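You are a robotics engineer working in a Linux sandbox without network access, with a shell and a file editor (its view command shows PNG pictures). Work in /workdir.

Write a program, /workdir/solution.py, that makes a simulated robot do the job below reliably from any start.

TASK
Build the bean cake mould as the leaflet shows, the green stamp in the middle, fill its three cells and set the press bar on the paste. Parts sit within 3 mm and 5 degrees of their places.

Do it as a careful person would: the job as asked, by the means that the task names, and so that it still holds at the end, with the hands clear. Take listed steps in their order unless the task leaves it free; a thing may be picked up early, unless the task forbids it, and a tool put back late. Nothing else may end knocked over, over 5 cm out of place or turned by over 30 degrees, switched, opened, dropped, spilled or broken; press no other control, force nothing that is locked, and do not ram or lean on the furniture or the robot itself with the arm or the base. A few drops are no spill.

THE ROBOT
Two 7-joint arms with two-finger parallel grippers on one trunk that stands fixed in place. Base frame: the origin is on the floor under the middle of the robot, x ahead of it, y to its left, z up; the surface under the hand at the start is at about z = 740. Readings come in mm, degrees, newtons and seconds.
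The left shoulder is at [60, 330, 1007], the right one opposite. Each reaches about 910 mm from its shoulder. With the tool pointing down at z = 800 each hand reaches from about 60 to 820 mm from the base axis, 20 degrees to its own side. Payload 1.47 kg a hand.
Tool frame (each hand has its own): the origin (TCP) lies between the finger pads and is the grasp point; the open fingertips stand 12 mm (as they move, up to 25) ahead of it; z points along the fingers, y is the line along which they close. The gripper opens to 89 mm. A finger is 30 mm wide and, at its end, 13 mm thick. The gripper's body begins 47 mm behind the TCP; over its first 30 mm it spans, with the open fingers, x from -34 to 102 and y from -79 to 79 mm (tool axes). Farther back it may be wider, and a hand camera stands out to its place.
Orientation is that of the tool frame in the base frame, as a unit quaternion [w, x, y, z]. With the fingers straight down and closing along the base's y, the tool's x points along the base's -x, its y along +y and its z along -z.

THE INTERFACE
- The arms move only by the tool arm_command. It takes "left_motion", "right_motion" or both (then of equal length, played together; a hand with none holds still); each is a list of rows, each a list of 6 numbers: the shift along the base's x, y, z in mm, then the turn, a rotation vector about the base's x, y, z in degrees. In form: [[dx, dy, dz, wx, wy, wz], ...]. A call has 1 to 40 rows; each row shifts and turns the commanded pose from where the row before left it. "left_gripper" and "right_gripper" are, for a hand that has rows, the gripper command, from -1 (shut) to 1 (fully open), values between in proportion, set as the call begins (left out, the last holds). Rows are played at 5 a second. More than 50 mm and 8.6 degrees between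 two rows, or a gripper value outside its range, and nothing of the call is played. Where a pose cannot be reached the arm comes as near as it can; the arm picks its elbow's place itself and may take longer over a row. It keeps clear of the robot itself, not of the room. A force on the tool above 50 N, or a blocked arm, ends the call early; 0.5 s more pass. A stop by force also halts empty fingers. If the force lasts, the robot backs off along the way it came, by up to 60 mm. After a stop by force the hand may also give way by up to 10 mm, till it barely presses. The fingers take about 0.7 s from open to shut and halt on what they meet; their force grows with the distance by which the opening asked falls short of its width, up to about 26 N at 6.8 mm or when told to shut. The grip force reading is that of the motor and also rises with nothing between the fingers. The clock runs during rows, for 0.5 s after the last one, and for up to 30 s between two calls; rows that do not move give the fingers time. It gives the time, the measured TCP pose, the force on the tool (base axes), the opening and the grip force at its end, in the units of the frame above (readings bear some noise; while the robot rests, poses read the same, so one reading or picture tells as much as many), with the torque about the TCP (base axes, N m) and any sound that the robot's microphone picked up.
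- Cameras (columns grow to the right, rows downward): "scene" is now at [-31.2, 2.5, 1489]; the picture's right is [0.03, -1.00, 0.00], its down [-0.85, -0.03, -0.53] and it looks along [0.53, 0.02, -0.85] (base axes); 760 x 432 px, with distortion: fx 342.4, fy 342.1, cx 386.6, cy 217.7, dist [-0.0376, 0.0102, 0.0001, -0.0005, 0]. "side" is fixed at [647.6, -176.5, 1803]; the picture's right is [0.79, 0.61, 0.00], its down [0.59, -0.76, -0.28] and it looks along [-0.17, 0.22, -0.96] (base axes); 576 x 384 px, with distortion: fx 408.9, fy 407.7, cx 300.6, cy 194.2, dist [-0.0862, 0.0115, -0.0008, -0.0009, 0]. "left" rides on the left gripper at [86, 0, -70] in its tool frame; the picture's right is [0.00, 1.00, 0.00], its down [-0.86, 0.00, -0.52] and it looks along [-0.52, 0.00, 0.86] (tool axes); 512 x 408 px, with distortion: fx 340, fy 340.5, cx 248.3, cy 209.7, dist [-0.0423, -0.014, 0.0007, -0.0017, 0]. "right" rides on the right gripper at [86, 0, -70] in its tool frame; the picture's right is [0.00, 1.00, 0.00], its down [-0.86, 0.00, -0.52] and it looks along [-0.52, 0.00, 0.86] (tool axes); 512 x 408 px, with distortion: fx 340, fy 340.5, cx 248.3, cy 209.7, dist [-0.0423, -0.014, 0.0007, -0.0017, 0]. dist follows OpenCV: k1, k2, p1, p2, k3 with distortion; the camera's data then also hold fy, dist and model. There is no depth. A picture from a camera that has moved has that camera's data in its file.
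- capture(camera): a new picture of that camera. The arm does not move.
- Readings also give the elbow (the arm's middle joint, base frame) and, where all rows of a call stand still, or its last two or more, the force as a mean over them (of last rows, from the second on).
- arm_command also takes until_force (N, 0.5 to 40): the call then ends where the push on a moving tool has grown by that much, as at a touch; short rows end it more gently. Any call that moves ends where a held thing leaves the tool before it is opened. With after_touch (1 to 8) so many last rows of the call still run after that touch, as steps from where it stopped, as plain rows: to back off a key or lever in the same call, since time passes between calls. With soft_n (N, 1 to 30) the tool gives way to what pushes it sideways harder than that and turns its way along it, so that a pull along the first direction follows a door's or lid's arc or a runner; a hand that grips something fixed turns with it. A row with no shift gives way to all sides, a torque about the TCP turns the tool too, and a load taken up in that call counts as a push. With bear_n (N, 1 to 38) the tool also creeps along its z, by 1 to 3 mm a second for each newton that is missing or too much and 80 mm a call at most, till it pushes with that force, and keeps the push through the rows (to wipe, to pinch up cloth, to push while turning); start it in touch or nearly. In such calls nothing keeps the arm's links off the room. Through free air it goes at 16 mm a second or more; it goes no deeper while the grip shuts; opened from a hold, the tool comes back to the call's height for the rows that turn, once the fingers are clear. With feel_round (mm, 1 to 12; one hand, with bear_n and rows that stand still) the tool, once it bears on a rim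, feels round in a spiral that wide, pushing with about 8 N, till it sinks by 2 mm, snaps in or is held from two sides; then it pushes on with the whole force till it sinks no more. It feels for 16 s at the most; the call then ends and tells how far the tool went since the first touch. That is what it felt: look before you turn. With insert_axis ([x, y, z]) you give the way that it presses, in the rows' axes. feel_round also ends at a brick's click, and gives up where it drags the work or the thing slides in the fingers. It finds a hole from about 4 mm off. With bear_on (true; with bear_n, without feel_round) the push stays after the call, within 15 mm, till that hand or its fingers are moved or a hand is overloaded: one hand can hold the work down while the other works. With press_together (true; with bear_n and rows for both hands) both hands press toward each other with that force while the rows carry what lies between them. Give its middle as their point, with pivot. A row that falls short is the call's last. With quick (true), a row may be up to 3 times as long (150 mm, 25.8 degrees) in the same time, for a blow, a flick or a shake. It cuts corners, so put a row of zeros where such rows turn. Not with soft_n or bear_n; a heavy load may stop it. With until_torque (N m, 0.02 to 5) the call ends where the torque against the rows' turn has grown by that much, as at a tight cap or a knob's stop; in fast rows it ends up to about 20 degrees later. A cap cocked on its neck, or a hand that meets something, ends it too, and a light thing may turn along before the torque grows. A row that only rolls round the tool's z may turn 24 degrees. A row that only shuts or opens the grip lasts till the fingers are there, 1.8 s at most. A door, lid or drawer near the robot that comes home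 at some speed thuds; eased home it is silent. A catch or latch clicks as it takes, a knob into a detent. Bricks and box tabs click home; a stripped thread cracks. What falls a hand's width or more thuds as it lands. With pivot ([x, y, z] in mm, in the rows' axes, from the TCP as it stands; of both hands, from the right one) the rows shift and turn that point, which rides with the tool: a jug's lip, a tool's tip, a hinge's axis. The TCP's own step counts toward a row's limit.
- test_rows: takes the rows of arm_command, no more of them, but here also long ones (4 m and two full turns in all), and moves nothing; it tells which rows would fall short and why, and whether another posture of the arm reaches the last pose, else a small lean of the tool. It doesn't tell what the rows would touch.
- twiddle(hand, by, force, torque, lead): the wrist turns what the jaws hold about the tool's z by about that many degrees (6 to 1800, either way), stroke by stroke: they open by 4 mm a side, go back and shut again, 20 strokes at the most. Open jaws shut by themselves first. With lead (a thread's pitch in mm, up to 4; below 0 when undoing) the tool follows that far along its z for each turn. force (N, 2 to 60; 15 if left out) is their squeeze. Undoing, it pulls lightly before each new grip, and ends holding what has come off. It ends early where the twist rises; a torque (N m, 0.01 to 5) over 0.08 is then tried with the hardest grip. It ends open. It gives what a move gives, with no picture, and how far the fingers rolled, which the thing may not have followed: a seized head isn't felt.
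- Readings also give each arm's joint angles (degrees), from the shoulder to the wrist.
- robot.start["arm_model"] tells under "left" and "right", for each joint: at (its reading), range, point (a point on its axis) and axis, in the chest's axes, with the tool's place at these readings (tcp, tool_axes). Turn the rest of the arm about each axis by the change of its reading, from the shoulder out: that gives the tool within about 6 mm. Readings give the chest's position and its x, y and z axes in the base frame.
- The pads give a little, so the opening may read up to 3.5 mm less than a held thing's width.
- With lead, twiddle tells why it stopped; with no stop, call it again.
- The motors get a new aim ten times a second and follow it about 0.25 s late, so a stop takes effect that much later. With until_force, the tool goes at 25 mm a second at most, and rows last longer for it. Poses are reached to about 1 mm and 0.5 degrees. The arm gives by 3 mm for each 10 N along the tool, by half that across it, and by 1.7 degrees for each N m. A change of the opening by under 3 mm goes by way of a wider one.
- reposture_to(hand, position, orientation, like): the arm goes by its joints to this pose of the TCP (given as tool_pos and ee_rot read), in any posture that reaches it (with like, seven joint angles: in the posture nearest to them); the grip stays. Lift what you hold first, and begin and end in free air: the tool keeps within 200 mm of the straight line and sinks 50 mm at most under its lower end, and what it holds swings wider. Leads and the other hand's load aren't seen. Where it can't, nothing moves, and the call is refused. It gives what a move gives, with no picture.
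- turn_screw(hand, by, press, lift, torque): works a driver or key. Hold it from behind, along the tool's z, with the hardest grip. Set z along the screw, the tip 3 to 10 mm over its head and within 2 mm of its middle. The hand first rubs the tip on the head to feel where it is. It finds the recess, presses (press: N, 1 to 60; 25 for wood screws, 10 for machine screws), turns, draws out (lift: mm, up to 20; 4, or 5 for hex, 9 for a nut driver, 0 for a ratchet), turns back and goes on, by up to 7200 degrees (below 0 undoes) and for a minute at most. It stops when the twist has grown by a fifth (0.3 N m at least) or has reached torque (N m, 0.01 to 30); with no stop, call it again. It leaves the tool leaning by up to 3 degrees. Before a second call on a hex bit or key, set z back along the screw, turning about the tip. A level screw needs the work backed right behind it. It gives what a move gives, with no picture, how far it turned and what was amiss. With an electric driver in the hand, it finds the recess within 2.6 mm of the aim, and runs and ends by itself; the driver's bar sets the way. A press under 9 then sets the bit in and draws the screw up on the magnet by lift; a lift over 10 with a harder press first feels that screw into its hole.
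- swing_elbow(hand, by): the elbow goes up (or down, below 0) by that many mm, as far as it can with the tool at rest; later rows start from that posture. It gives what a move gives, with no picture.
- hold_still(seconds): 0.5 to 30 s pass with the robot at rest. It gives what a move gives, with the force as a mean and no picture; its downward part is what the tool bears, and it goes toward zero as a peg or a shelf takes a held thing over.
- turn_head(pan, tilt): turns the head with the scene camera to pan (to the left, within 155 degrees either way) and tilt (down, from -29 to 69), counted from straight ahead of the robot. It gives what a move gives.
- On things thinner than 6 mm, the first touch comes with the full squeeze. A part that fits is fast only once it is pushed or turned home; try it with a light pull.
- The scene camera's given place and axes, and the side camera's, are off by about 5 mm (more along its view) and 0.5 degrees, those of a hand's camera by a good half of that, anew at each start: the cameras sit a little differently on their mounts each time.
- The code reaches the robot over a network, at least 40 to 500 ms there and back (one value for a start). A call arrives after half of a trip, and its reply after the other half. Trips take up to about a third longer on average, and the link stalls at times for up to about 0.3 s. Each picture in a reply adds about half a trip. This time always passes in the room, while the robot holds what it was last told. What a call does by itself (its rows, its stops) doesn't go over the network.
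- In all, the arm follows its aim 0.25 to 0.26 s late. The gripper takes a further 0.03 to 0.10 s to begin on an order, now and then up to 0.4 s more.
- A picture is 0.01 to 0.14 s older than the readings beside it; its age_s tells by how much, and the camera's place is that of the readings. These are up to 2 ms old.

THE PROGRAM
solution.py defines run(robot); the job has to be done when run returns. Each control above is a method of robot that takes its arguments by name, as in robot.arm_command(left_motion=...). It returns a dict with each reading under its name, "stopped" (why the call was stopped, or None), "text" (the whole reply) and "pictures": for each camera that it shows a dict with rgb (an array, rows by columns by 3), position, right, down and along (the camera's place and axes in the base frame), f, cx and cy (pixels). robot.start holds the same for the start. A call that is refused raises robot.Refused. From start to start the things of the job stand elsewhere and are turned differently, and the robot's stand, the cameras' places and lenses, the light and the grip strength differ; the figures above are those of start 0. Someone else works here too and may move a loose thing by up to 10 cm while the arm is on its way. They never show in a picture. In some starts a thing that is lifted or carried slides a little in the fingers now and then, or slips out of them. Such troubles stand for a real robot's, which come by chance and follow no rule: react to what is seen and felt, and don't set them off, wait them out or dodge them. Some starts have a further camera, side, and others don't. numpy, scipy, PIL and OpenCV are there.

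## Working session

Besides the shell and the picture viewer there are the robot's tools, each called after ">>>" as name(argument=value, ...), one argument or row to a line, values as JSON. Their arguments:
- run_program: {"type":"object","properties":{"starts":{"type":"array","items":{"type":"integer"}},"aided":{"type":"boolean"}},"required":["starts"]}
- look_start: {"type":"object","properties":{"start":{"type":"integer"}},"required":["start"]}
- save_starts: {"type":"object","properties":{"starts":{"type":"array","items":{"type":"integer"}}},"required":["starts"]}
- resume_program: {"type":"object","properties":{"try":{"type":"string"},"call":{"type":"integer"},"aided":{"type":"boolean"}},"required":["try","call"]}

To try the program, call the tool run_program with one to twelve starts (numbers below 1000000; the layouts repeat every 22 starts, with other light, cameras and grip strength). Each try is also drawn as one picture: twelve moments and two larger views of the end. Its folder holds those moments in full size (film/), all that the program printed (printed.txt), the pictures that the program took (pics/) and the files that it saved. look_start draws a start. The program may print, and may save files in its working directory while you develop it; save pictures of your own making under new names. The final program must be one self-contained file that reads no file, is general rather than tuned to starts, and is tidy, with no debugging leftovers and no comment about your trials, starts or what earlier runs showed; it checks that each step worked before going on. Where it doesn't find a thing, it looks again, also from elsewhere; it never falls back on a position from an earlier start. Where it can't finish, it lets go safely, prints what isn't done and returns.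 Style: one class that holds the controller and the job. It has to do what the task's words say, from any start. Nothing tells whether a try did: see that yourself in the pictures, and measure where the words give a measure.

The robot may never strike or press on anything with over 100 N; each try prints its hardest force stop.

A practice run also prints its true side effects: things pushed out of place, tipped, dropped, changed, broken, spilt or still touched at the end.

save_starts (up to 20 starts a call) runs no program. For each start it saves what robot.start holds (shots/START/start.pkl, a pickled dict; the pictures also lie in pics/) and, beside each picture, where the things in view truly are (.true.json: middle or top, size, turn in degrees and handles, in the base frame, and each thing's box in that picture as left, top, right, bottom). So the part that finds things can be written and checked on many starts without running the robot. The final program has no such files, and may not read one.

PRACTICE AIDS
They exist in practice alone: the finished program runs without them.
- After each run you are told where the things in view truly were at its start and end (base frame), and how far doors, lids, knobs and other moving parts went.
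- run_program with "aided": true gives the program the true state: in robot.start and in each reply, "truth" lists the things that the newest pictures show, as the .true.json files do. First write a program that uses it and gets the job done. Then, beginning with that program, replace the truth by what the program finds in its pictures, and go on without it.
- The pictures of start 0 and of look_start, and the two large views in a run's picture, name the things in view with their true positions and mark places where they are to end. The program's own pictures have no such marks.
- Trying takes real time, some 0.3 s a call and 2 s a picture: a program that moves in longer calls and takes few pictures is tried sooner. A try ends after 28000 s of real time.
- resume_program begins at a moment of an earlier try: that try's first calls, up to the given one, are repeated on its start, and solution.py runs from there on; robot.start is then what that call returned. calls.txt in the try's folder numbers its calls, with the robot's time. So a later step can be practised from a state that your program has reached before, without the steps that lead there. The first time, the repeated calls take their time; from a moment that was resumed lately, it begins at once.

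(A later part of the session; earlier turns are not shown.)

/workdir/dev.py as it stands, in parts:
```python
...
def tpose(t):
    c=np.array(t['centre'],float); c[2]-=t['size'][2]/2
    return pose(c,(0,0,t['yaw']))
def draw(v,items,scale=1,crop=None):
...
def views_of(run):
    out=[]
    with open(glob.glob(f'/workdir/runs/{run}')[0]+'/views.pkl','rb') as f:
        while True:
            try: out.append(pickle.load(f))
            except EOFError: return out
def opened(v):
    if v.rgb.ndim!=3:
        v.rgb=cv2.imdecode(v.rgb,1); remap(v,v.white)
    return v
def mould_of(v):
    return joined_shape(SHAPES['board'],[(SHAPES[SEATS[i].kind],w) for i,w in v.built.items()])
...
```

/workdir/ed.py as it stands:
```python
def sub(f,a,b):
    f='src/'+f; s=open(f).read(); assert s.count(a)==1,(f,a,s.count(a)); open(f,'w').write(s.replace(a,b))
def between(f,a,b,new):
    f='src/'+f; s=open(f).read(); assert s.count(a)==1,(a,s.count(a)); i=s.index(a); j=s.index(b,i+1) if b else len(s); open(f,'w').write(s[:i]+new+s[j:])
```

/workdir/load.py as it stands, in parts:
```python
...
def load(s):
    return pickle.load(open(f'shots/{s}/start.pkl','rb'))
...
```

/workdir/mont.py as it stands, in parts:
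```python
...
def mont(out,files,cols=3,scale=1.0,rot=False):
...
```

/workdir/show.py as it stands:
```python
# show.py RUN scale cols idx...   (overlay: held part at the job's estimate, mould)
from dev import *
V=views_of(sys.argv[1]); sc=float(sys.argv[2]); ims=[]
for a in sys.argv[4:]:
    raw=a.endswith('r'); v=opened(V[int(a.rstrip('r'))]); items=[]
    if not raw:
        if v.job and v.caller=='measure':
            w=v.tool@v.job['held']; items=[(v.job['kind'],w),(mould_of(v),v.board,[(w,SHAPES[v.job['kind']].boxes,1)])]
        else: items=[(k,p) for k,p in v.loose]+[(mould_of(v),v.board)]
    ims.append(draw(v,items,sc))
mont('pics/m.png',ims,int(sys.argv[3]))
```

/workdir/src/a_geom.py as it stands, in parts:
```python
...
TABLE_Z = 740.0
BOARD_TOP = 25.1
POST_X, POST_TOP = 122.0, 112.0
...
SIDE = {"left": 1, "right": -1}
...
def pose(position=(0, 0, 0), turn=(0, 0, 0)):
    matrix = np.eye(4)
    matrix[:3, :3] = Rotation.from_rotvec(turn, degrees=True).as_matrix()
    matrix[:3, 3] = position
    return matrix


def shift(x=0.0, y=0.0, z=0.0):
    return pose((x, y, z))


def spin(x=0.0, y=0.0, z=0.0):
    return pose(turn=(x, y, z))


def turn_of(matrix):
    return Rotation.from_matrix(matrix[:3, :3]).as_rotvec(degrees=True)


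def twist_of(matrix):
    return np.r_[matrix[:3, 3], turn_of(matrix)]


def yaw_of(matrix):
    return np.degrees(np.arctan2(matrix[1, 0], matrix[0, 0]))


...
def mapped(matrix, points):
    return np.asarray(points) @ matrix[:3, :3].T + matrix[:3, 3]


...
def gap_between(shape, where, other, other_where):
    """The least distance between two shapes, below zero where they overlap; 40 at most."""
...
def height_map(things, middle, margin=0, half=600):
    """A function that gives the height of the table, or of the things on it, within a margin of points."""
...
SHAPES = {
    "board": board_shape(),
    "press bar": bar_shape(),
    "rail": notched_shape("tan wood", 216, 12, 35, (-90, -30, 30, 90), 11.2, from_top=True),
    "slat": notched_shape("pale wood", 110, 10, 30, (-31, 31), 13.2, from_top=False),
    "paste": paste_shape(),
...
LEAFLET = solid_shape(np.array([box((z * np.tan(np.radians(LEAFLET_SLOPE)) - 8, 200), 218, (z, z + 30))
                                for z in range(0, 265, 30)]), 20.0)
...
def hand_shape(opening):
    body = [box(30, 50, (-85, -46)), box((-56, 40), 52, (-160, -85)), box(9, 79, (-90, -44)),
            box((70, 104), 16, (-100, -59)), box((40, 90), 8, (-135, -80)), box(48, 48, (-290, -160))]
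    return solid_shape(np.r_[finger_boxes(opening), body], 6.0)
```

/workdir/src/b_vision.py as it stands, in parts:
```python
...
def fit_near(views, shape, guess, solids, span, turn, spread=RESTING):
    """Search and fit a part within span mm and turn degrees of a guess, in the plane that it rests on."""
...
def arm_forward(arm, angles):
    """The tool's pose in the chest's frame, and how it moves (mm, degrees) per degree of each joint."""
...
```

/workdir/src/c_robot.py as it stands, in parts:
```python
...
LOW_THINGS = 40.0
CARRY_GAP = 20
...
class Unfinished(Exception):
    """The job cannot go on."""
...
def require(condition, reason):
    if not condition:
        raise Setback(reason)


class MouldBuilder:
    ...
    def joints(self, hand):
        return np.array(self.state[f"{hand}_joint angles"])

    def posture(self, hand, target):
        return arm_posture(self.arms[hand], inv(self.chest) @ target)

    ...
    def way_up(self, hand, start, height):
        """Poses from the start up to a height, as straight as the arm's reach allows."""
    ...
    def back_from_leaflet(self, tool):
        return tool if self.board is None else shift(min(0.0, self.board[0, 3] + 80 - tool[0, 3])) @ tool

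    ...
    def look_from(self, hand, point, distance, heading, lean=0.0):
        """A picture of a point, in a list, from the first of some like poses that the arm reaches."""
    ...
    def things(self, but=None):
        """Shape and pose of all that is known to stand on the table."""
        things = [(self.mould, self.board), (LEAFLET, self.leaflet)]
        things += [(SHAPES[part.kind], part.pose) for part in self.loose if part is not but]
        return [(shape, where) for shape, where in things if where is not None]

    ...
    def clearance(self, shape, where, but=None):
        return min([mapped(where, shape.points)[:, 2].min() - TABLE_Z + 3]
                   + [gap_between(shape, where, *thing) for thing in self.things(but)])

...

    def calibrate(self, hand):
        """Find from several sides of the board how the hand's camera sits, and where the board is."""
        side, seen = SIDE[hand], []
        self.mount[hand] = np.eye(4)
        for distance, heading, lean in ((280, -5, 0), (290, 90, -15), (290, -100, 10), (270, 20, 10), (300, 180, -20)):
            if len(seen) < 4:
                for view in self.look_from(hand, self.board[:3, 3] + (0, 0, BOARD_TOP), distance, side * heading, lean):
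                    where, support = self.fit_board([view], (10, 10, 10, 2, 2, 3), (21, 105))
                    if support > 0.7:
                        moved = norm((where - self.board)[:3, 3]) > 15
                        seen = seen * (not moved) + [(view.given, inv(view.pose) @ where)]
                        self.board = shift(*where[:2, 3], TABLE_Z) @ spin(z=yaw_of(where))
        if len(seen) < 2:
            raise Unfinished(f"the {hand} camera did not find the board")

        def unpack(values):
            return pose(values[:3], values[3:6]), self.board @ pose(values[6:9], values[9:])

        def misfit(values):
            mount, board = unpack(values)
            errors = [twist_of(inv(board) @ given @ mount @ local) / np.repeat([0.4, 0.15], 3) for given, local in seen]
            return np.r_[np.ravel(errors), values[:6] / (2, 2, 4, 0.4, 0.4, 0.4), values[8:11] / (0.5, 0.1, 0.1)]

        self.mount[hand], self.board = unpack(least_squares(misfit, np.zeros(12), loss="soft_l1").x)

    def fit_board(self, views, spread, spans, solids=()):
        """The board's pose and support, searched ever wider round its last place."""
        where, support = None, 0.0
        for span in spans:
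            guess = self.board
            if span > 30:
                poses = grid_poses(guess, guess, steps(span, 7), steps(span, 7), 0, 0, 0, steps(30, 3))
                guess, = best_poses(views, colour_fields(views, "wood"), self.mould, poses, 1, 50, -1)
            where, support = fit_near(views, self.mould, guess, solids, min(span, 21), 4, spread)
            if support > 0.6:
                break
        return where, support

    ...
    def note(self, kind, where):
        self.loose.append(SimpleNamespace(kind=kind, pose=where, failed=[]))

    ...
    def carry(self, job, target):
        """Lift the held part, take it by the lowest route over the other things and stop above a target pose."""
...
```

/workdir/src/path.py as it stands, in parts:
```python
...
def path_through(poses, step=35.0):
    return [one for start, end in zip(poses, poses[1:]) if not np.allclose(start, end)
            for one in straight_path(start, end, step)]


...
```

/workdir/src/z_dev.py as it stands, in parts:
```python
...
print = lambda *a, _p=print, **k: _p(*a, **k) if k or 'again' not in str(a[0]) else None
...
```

View /workdir/pics/m.png

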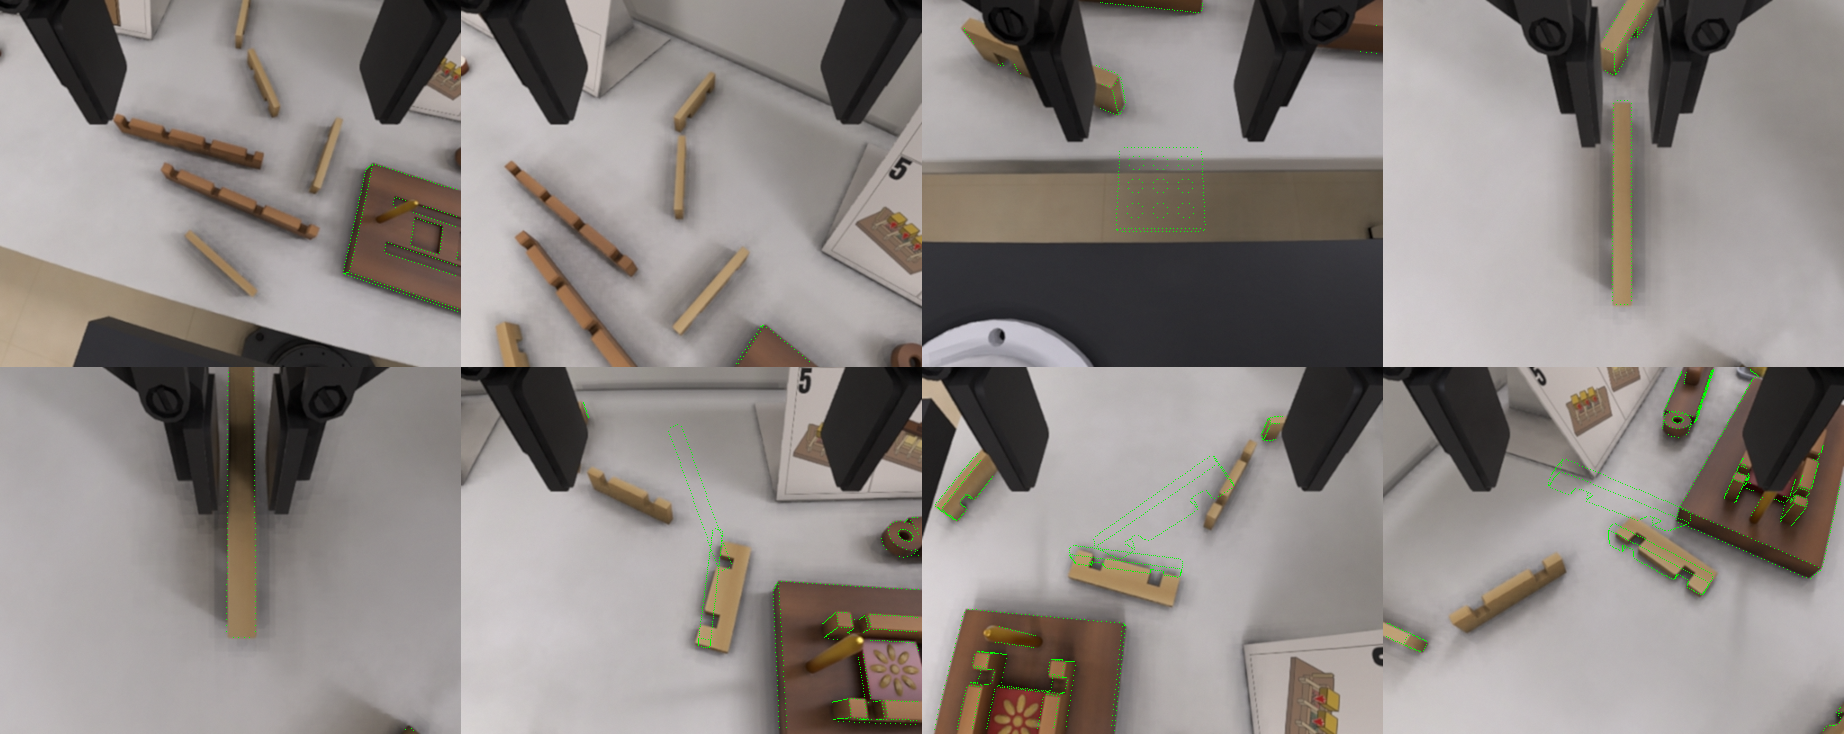

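```bash
cd /workdir && export OMP_NUM_THREADS=1 && cat > t25.py <<'EOF'
from dev import *
exec(open('src/c_robot.py').read()); np.set_printoptions(precision=1)
V=views_of('020_start52'); ims=[]
for v in V[1:6]:
    v=opened(v); b=MouldBuilder.__new__(MouldBuilder); b.board=v.board; b.mould=SHAPES['board']
    t=[t for t in v.truth if t['name']=='mould board'][0]; o=[]
    for sp in ((21,),(105,)):
        w,s=b.fit_board([v],(10,10,10,2,2,3),sp); o.append((twist_of(w),round(s,2)))
    w0,s0=fit_near([v],b.mould,tpose(t),[],7,4,(10,10,10,2,2,3))
    print(twist_of(v.board)[[0,1,5]],t['centre'],o,twist_of(w0),round(s0,2)); ims.append(draw(v,[('board',w)],0.8))
mont('pics/m.png',ims,5)
EOF
python3 t25.py; grep -n 'TAKE paste' runs/020_start49/log.txt | tail -4 | cut -c1-100; grep -A9 'TAKE paste right.*v145' runs/020_start49/log.txt | cut -c1-150; grep -A30 'inspect.* 9 3 ' runs/020_start49/log.txt | cut -c1-170
```

```text
[540.  30.  87.] [521.0, 24.0, 796.0] [(array([520.8,  26.7, 740.9,   0.2,   0.3,  88.3]), np.float64(1.0)), (array([520.8,  26.7, 740.9,   0.2,   0.3,  88.3]), np.float64(1.0))] [520.8  26.7 740.9  -0.3   0.2 -91.7] 1.0
[520.8  26.7  88.3] [521.0, 24.0, 796.0] [(array([518.7,  24.5, 741.4,  -0.3,   0.1,  88.3]), np.float64(1.0)), (array([518.7,  24.5, 741.4,  -0.3,   0.1,  88.3]), np.float64(1.0))] [518.7  24.5 741.4  -0.1  -0.3 -91.7] 1.0
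[518.7  24.5  88.3] [521.0, 24.0, 796.0] [(array([524. ,  24.3, 741.6,   0.3,  -0.1,  88.2]), np.float64(0.96)), (array([524. ,  24.3, 741.6,   0.3,  -0.1,  88.2]), np.float64(0.96))] [524.   24.3 741.6   0.1   0.3 -91.8] 0.96
[524.   24.3  88.2] [539.0, 63.0, 796.0] [(array([528.5,  44.2, 740.6,  -0.1,   0.3,  88.2]), np.float64(0.99)), (array([528.5,  44.2, 740.6,  -0.1,   0.3,  88.2]), np.float64(0.99))] [528.5  44.2 740.6  -0.3  -0.1 -91.8] 0.99
[528.5  44.2  88.2] [548.0, 83.0, 796.0] [(array([546.9,  81.3, 741.7,  -0.2,  -0.2,  88.2]), np.float64(1.0)), (array([546.9,  81.3, 741.7,  -0.2,  -0.2,  88.2]), np.float64(1.0))] [546.9  81.3 741.7   0.2  -0.2 -91.8] 1.0
136:TAKE paste right #395 v121 t=762 at 673 -411 739 47 cost 5.7 tilt 0 cant 0 cam -133 tool tilt 0
148:TAKE paste right #419 v130 t=819 at 752 -412 740 77 cost 7.4 tilt 0 cant 0 cam -103 tool tilt 0
160:TAKE paste right #447 v139 t=860 at 473 -381 740 86 cost 7.4 tilt 0 cant 0 cam -94 tool tilt 0
169:TAKE paste right #472 v145 t=902 at 462 -108 795 87 cost 5.6 tilt 0 cant 0 cam -93 tool tilt 0
TAKE paste right #472 v145 t=902 at 462 -108 795 87 cost 5.6 tilt 0 cant 0 cam -93 tool tilt 0
  refind True -0.2 0.3 0.3 -0.1 sup 1.00
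  refind True -0.0 0.0 -0.2 0.0 sup 1.00
  refind True -0.1 0.1 -0.1 -0.2 sup 1.00
  refind True 0.2 -0.1 0.3 0.1 sup 1.00
  took True #483 v149 open 41.9 held -0.6 0.0 -0.2 0.0 0.0 0.0
  meas #487 v150 off 1.3 -1.2 51.9 0.2 -0.2 0.0 | held -0.8 0.3 0.3 -0.0 0.1 0.0 sup 0.97x2 | board 0.2 0.5 0.4 -0.0 0.97 | land -1.0 -0.9 1.4 -0.0 F 
  meas #489 v151 off 0.1 -0.3 34.5 0.2 -0.2 -0.0 | held -0.9 0.3 0.4 -0.0 0.0 0.1 sup 0.95x2 | board -0.1 -0.2 -0.1 -0.0 0.94 | land -0.5 -1.2 0.5 -0.
  meas #491 v152 off -0.8 -0.8 22.8 0.2 -0.2 -0.0 | held -0.8 0.3 0.4 -0.0 0.1 0.1 sup 0.97x2 | board -0.0 0.1 0.4 -0.0 0.93 | land 0.4 -1.6 -0.2 0.0 
  meas #494 v153 off -0.1 0.5 0.4 0.1 -0.2 -0.1 | held -0.8 0.3 0.3 -0.0 0.0 0.1 sup 0.95x2 | board -0.1 0.2 -0.3 0.1 0.95 | land -0.0 -0.1 -3.0 0.0 F
  inspect #507 v157 9 3 sup 1.00 0.0 -0.7 0.2 0.0 -0.0 0.0
  inspect #507 v157 10 3 sup 0.99 0.5 -1.1 0.1 0.0 -0.0 -0.1
  inspect #507 v157 11 3 sup 0.99 0.0 0.5 0.5 0.0 -0.0 0.1
TAKE press bar right #507 v157 t=975 at 669 -72 740 96 cost 7.5 tilt 10 cant 0 cam -84 tool tilt 10
  refind True -0.3 -0.4 -0.0 -0.1 sup 0.96
  refind True 0.1 -0.1 -0.0 0.0 sup 0.88
  refind True -0.3 0.2 -0.1 0.0 sup 0.96
  refind True 0.7 0.1 -0.0 0.1 sup 0.83
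  took True #517 v161 open 21.9 held -0.3 0.0 0.5 0.0 -0.0 0.0
  meas #521 v162 off 0.2 -0.4 41.9 -0.2 0.6 -0.1 | held -1.6 0.3 8.6 0.0 0.7 0.1 sup 0.99x47 | board -0.3 0.3 0.5 -0.1 0.80 | land -0.4 -0.3 -0.6 0.1 F -0 0 -3
  DROP 111
  SETBACK it slipped out #523 v162 last 463 -21 111 board -0 -0
  recheck False -0.0 0.0 0.0 0.0 sup 0.19
  FOUND #534 v165 463 -20 88 yaw 86 tilt 0 true 463 -20 95 yaw -93 tilt 0
  SEATED #534 v165 0.0 0.4 sup 0.86
  inspect #543 v168 12 3 sup 0.88 -0.0 0.4 -0.0 -0.0 0.0 -0.2
```

View /workdir/pics/m.png

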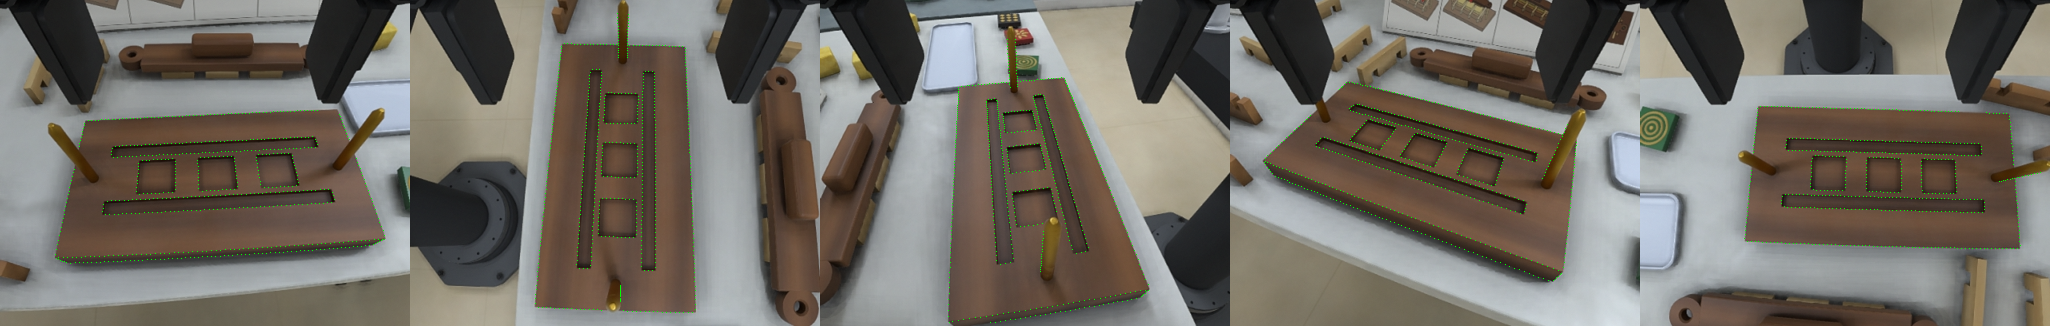

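```bash
cd /workdir && export OMP_NUM_THREADS=1 && cat > e.py <<'EOF'
from ed import *
between('c_robot.py','    def calibrate(self, hand):','    def fit_board(','''    def calibrate(self, hand):
        """Find how the hand's camera sits and where the board is, from four views of it that agree."""
        def unpack(values):
            return pose(values[:3], values[3:6]), self.board @ pose(values[6:9], values[9:])

        def misfit(values):
            mount, board = unpack(values)
            errors = [twist_of(inv(board) @ given @ mount @ local) / np.repeat([0.4, 0.15], 3) for given, local in seen]
            return np.r_[np.ravel(errors), values[:6] / (2, 2, 4, 0.4, 0.4, 0.4), values[8:11] / (0.5, 0.1, 0.1)]

        seen = []
        for distance, heading, lean in 4 * [(280, -5, 0), (290, 90, -15), (290, -100, 10), (270, 20, 10), (300, 180, -20)]:
            for view in self.look_from(hand, self.board[:3, 3] + (0, 0, BOARD_TOP), distance, SIDE[hand] * heading, lean):
                where, support = self.fit_board([view], (10, 10, 10, 2, 2, 3), (21, 105))
                if support > 0.7:
                    seen = seen[-3:] + [(view.given, inv(view.pose) @ where)]
                    self.board = shift(*where[:2, 3], TABLE_Z) @ spin(z=yaw_of(where))
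            if len(seen) == 4:
                fit = least_squares(misfit, np.zeros(12), loss="soft_l1")
                if np.abs(fit.fun).max() < 5:
                    self.mount[hand], self.board = unpack(fit.x)
                    return
        raise Unfinished(f"the {hand} camera did not find the board")

''')
EOF
python3 e.py; cat > t26.py <<'EOF'
from dev import *
import os
exec(open('src/c_robot.py').read()); np.set_printoptions(precision=1)
_ls=least_squares; out=[]
def least_squares(*a,**k):
    f=_ls(*a,**k); out.append(round(np.abs(f.fun).max(),1)); return f
for d in sorted(glob.glob('runs/0[12][890]_*'))[int(sys.argv[1])::2]:
    V=[]
    with open(d+'/views.pkl','rb') as f:
        for i in range(13):
            try: V.append(pickle.load(f))
            except EOFError: break
    for hand in SIDE:
        vs=[v for v in V if v.camera==hand and np.allclose(v.pose,v.given)]
        if not vs: continue
        b=MouldBuilder.__new__(MouldBuilder); b.board=vs[0].board; b.mould=SHAPES['board']; b.mount={}
        it=iter(vs); b.look_from=lambda *a:[opened(v) for v in islice(it,1)]
        n=len(out)
        try: b.calibrate(hand)
        except Unfinished: out[n+2:]=['X']
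print(*out)
EOF
(python3 t26.py 0 & python3 t26.py 1; wait); cat t20.py | head -50
```

```text
0.8 0.7 1.9 1.2 0.9 1.0 0.9 1.3 1.1 1.4 2.4 1.1 1.2 1.5 1.0 1.3 1.0 0.6
from dev import *
exec(open('src/c_robot.py').read(),globals())
class R:
    def test_rows(s,**k): return {'text':''}
for s in map(int,sys.argv[1:]):
    r=R(); r.start=dict(load.load(s)); b=MouldBuilder(r)
    views,T,_=survey(s)
    tb=tpose([t for t in T if t['name']=='mould board'][0])
    b.board=tb if tb[1,0]>0 else tb@spin(z=180)
    b.leaflet=tpose([t for t in T if t['name']=='leaflet'][0])@spin(z=90)@shift(-96.5-6)
    for t in T:
        k=NAMES.get(t['name'])
        if k and k!='board' and not any(norm(tpose(t)[:2,3]-p.pose[:2,3])<3 for p in b.loose): b.note(k,tpose(t))
    b.holds=lambda j:True
    for i,seat in enumerate(SEATS):
        job=b.choose(seat); p=job.part; h=job.hand; b.forget(p); P=[]
        b.aim[h]=p.pose@job.grip.take; b.state[h+'_joint angles']=b.posture(h,b.aim[h])
        def play(hand,path): P.extend(path); b.aim[h]=path[-1]; return True
        b.play=play; t0=time.time(); b.carry(job,b.board@job.seat); t0=time.time()-t0
        low=[mapped(t@job.held,SHAPES[p.kind].points)[:,2].min()-740 for t in P]
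        cl=min(min(b.clearance(SHAPES[p.kind],t@job.held),b.clearance(hand_shape(job.grip.release),t)) for t in P[3:])
        print(s,p.kind[:5],len(P),f'{t0:.1f}s clear {cl:.0f} tilt {max(180-tilt_of(t) for t in P):.0f} noik {sum(b.posture(h,t) is None for t in P)}',*np.round(low[::3]).astype(int),round(low[-1]),flush=True)
        b.built[i]=seat.pose; b.mould=joined_shape(SHAPES['board'],[(SHAPES[SEATS[i].kind],w) for i,w in b.built.items()])Traceback (most recent call last):
  File "/workdir/t26.py", line 9, in <module>
    with open(d+'/views.pkl','rb') as f:
         ~~~~^^^^^^^^^^^^^^^^^^^^^
FileNotFoundError: [Errno 2] No such file or directory: 'runs/010_start8/views.pkl'
```

```bash
cd /workdir && export OMP_NUM_THREADS=1 && sed -i 's/np.abs(fit.fun).max() < 5/np.abs(fit.fun).max() < 4/' src/c_robot.py && cat > t27.py <<'EOF'
from dev import *
exec(open('src/c_robot.py').read(),globals()); np.set_printoptions(precision=0)
import os
if not os.path.exists('carry.pkl'):
    C=[]
    for d in sorted(glob.glob('runs/01[89]_*')+glob.glob('runs/020_*')):
        V=views_of(os.path.basename(d))
        for i,(v,n) in enumerate(zip(V,V[1:])):
            if v.caller=='take' and n.caller!='take' and v.job['seat'] is not None: v.rgb=None; C.append((os.path.basename(d),i,v))
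    pickle.dump(C,open('carry.pkl','wb'))
C=pickle.load(open('carry.pkl','rb'))
class R:
    def test_rows(s,**k): return {'text':''}
H=[]
for run,i,v in C:
    j=v.job
    if j['pose'][0,3]<v.leaflet[0,3]-float(sys.argv[1]): continue
    r=R(); r.start=dict(load.load(0)); b=MouldBuilder(r); b.board=v.board; b.leaflet=v.leaflet; b.mould=mould_of(v); h=v.camera
    for k,p in v.loose:
        if norm(p[:3,3]-j['pose'][:3,3])>1: b.note(k,p)
    b.holds=lambda j:True; P=[]; sh=SHAPES[j['kind']]
    job=SimpleNamespace(hand=h,held=inv(j['hold']),part=SimpleNamespace(kind=j['kind']),grip=SimpleNamespace(release=int(v.opening)))
    b.aim[h]=j['pose']@j['take']; b.state[h+'_joint angles']=b.posture(h,b.aim[h])
    if b.state[h+'_joint angles'] is None: continue
    def play(hand,path): P.extend(path); b.aim[h]=path[-1]; return True
    b.play=play; b.carry(job,b.board@j['seat'])
    low=[mapped(t@job.held,sh.points)[:,2].min()-740 for t in P]; hs=hand_shape(job.grip.release)
    cl=min(min(gap_between(sh,t@job.held,LEAFLET,b.leaflet),gap_between(hs,t,LEAFLET,b.leaflet)) for t in P); c0=gap_between(hs,j['pose']@j['take'],LEAFLET,b.leaflet)
    co=min(min(b.clearance(sh,t@job.held),b.clearance(hs,t)) for t in P[3:]); nk=sum(b.posture(h,t) is None for t in P); H.append(max(low))
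    if max(low)>135 or nk>1 or co<min(c0,12)-1: print(run[4:],i,j['kind'][:5],(inv(b.leaflet)@j['pose'])[:2,3],f'leaf {c0:.0f}>{cl:.0f} all {co:.0f} noik {nk}',*np.round(low[::3]).astype(int),flush=True)
print(len(H),np.mean(H))
EOF
python3 t27.py 140
```

```text
start36 34 black [  73. -292.] leaf 17>18 all 18 noik 1 15 60 100 135 174 157 155 121 104 86 95 123 127
start36 99 paste [ -73. -259.] leaf 38>40 all 20 noik 5 14 59 60 60 60 75 75 89 89 89
start38 97 paste [-116. -130.] leaf 40>40 all 20 noik 5 14 59 60 76 76 76 76
start38 105 paste [ -92. -472.] leaf 40>40 all 20 noik 6 14 59 60 60 60 60 60 60 60 60 77 77 90 90 90
start40 80 slat [-143.  279.] leaf 40>40 all 20 noik 2 15 60 60 61 103 131 117 75
start43 141 paste [-104. -249.] leaf 40>40 all 20 noik 5 14 59 60 60 60 60 76 76 90 90 90
start44 116 slat [-14. 398.] leaf 40>40 all 20 noik 2 15 60 60 60 60 90 132 132 118
start45 107 slat [-60. 364.] leaf 40>40 all 20 noik 3 15 60 60 60 60 62 76 76 76 76
start46 53 rail [-53. 289.] leaf 38>24 all 20 noik 0 15 60 99 140 112 70 76 118 132 132 118
start46 59 rail [-52. 288.] leaf 35>23 all 20 noik 0 15 60 99 140 112 70 76 118 132 132 118
start47 115 slat [ 75. 296.] leaf 7>9 all 19 noik 2 15 60 67 66 65 63 62 61 60 60 68 110 124 96 75 76 113
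start48 102 slat [ 84. 308.] leaf 13>13 all 13 noik 4 15 60 105 139 178 216 199 155 111 69 65 77 77 77 76
start49 42 black [ -56. -249.] leaf 6>6 all 24 noik 2 15 60 60 60 60 92 123 132
start49 112 slat [-95. 426.] leaf 40>40 all 20 noik 4 15 60 60 60 60 60 60 62 104 132 90 76 76
112 111.16739905721309
```

```bash
cd /workdir && export OMP_NUM_THREADS=1 && cat > e.py <<'EOF'
from ed import *
between('c_robot.py','    def route(self, hand, points, heights, stations):','        require(self.play(hand, path_through(lifted','''    def route(self, hand, points, heights, stations, wait=0.0):
        """Poses along the stations (tool poses), as low as the points that ride with the tool allow.

        After waiting for a share of the way, the tool turns as it would if the joints went straight to their goal.
        """
        arm, now, goal = self.arms[hand], self.joints(hand), self.posture(hand, stations[-1])
        places = np.array([one[:3, 3] for one in stations])
        lengths = np.cumsum([0] + [norm(span) + 1e-6 for span in np.diff(places, axis=0)])
        count = int(max(lengths[-1] / 15, 0 if goal is None else np.abs(goal - now).max() / 6 / (1 - wait))) + 2
        turn, poses = turn_of(inv(stations[0]) @ stations[-1]), []
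        for share in np.linspace(0, 1, count):
            turned = max(0.0, (share - wait) / (1 - wait))
            by_joints = goal is not None and 0 < turned < 1
            one = arm_forward(arm, now + turned * (goal - now))[0] if by_joints else stations[0] @ spin(*turned * turn)
            one[:3, 3] = [np.interp(share * lengths[-1], lengths, column) for column in places.T]
            riding = mapped(one, points)
            one[2, 3] += max(0.0, np.max(np.maximum(heights(riding), TABLE_Z + LOW_THINGS) + CARRY_GAP - riding[:, 2]))
            poses.append(one)
        needed = np.array([one[2, 3] for one in poses])
        for index, one in enumerate(poses):
            one[2, 3] = np.max(needed - 14 * np.abs(np.arange(count) - index))
        return poses

    def carry(self, job, target):
        """Lift the held part, take it by the lowest route over the other things and stop above a target pose."""
        def risk(poses):
            return sum((one[2, 3] - TABLE_Z) ** 2 + 50000 * (self.posture(hand, one) is None) for one in poses)

        hand, start, end = job.hand, self.aim[job.hand], target @ inv(job.held)
        points = np.r_[mapped(job.held, SHAPES[job.part.kind].points), hand_shape(job.grip.release).points]
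        heights = height_map(self.things(), self.board[:3, 3], CARRY_GAP)
        lifted = self.way_up(hand, start, self.route(hand, points, heights, [start, start])[0][2, 3])
        behind_post = self.board @ shift(np.sign((inv(self.board) @ start)[0, 3]) * POST_X, -85, start[2, 3] - TABLE_Z)
        back = self.back_from_leaflet(lifted[-1])
        detours = ([], [back], [shift(y=70 * np.sign(start[1, 3] - self.board[1, 3])) @ back], [behind_post])
        route = min((self.route(hand, points, heights, [lifted[-1], *detour, end], wait)
                     for detour, wait in product(detours, (0.0, 0.35))), key=risk)
''')
EOF
python3 e.py; time python3 t27.py 140
```

```text
start36 34 black [  73. -292.] leaf 17>18 all 18 noik 0 15 60 100 135 174 149 161 141 99 60 60 95 127 113
start45 107 slat [-60. 364.] leaf 40>40 all 20 noik 3 15 60 60 60 60 60 76 76 76 76
start49 112 slat [-95. 426.] leaf 40>40 all 20 noik 3 15 60 60 60 60 60 60 62 104 132 104 76 76
112 110.64131238812881
real	5m21.805s
user	5m17.116s
sys	0m1.302s
```

```bash
cd /workdir && export OMP_NUM_THREADS=1 && python3 show.py 020_start51 1 4 104r 105r 106r 107 108 111 112 113
```

```text
(no output)
```

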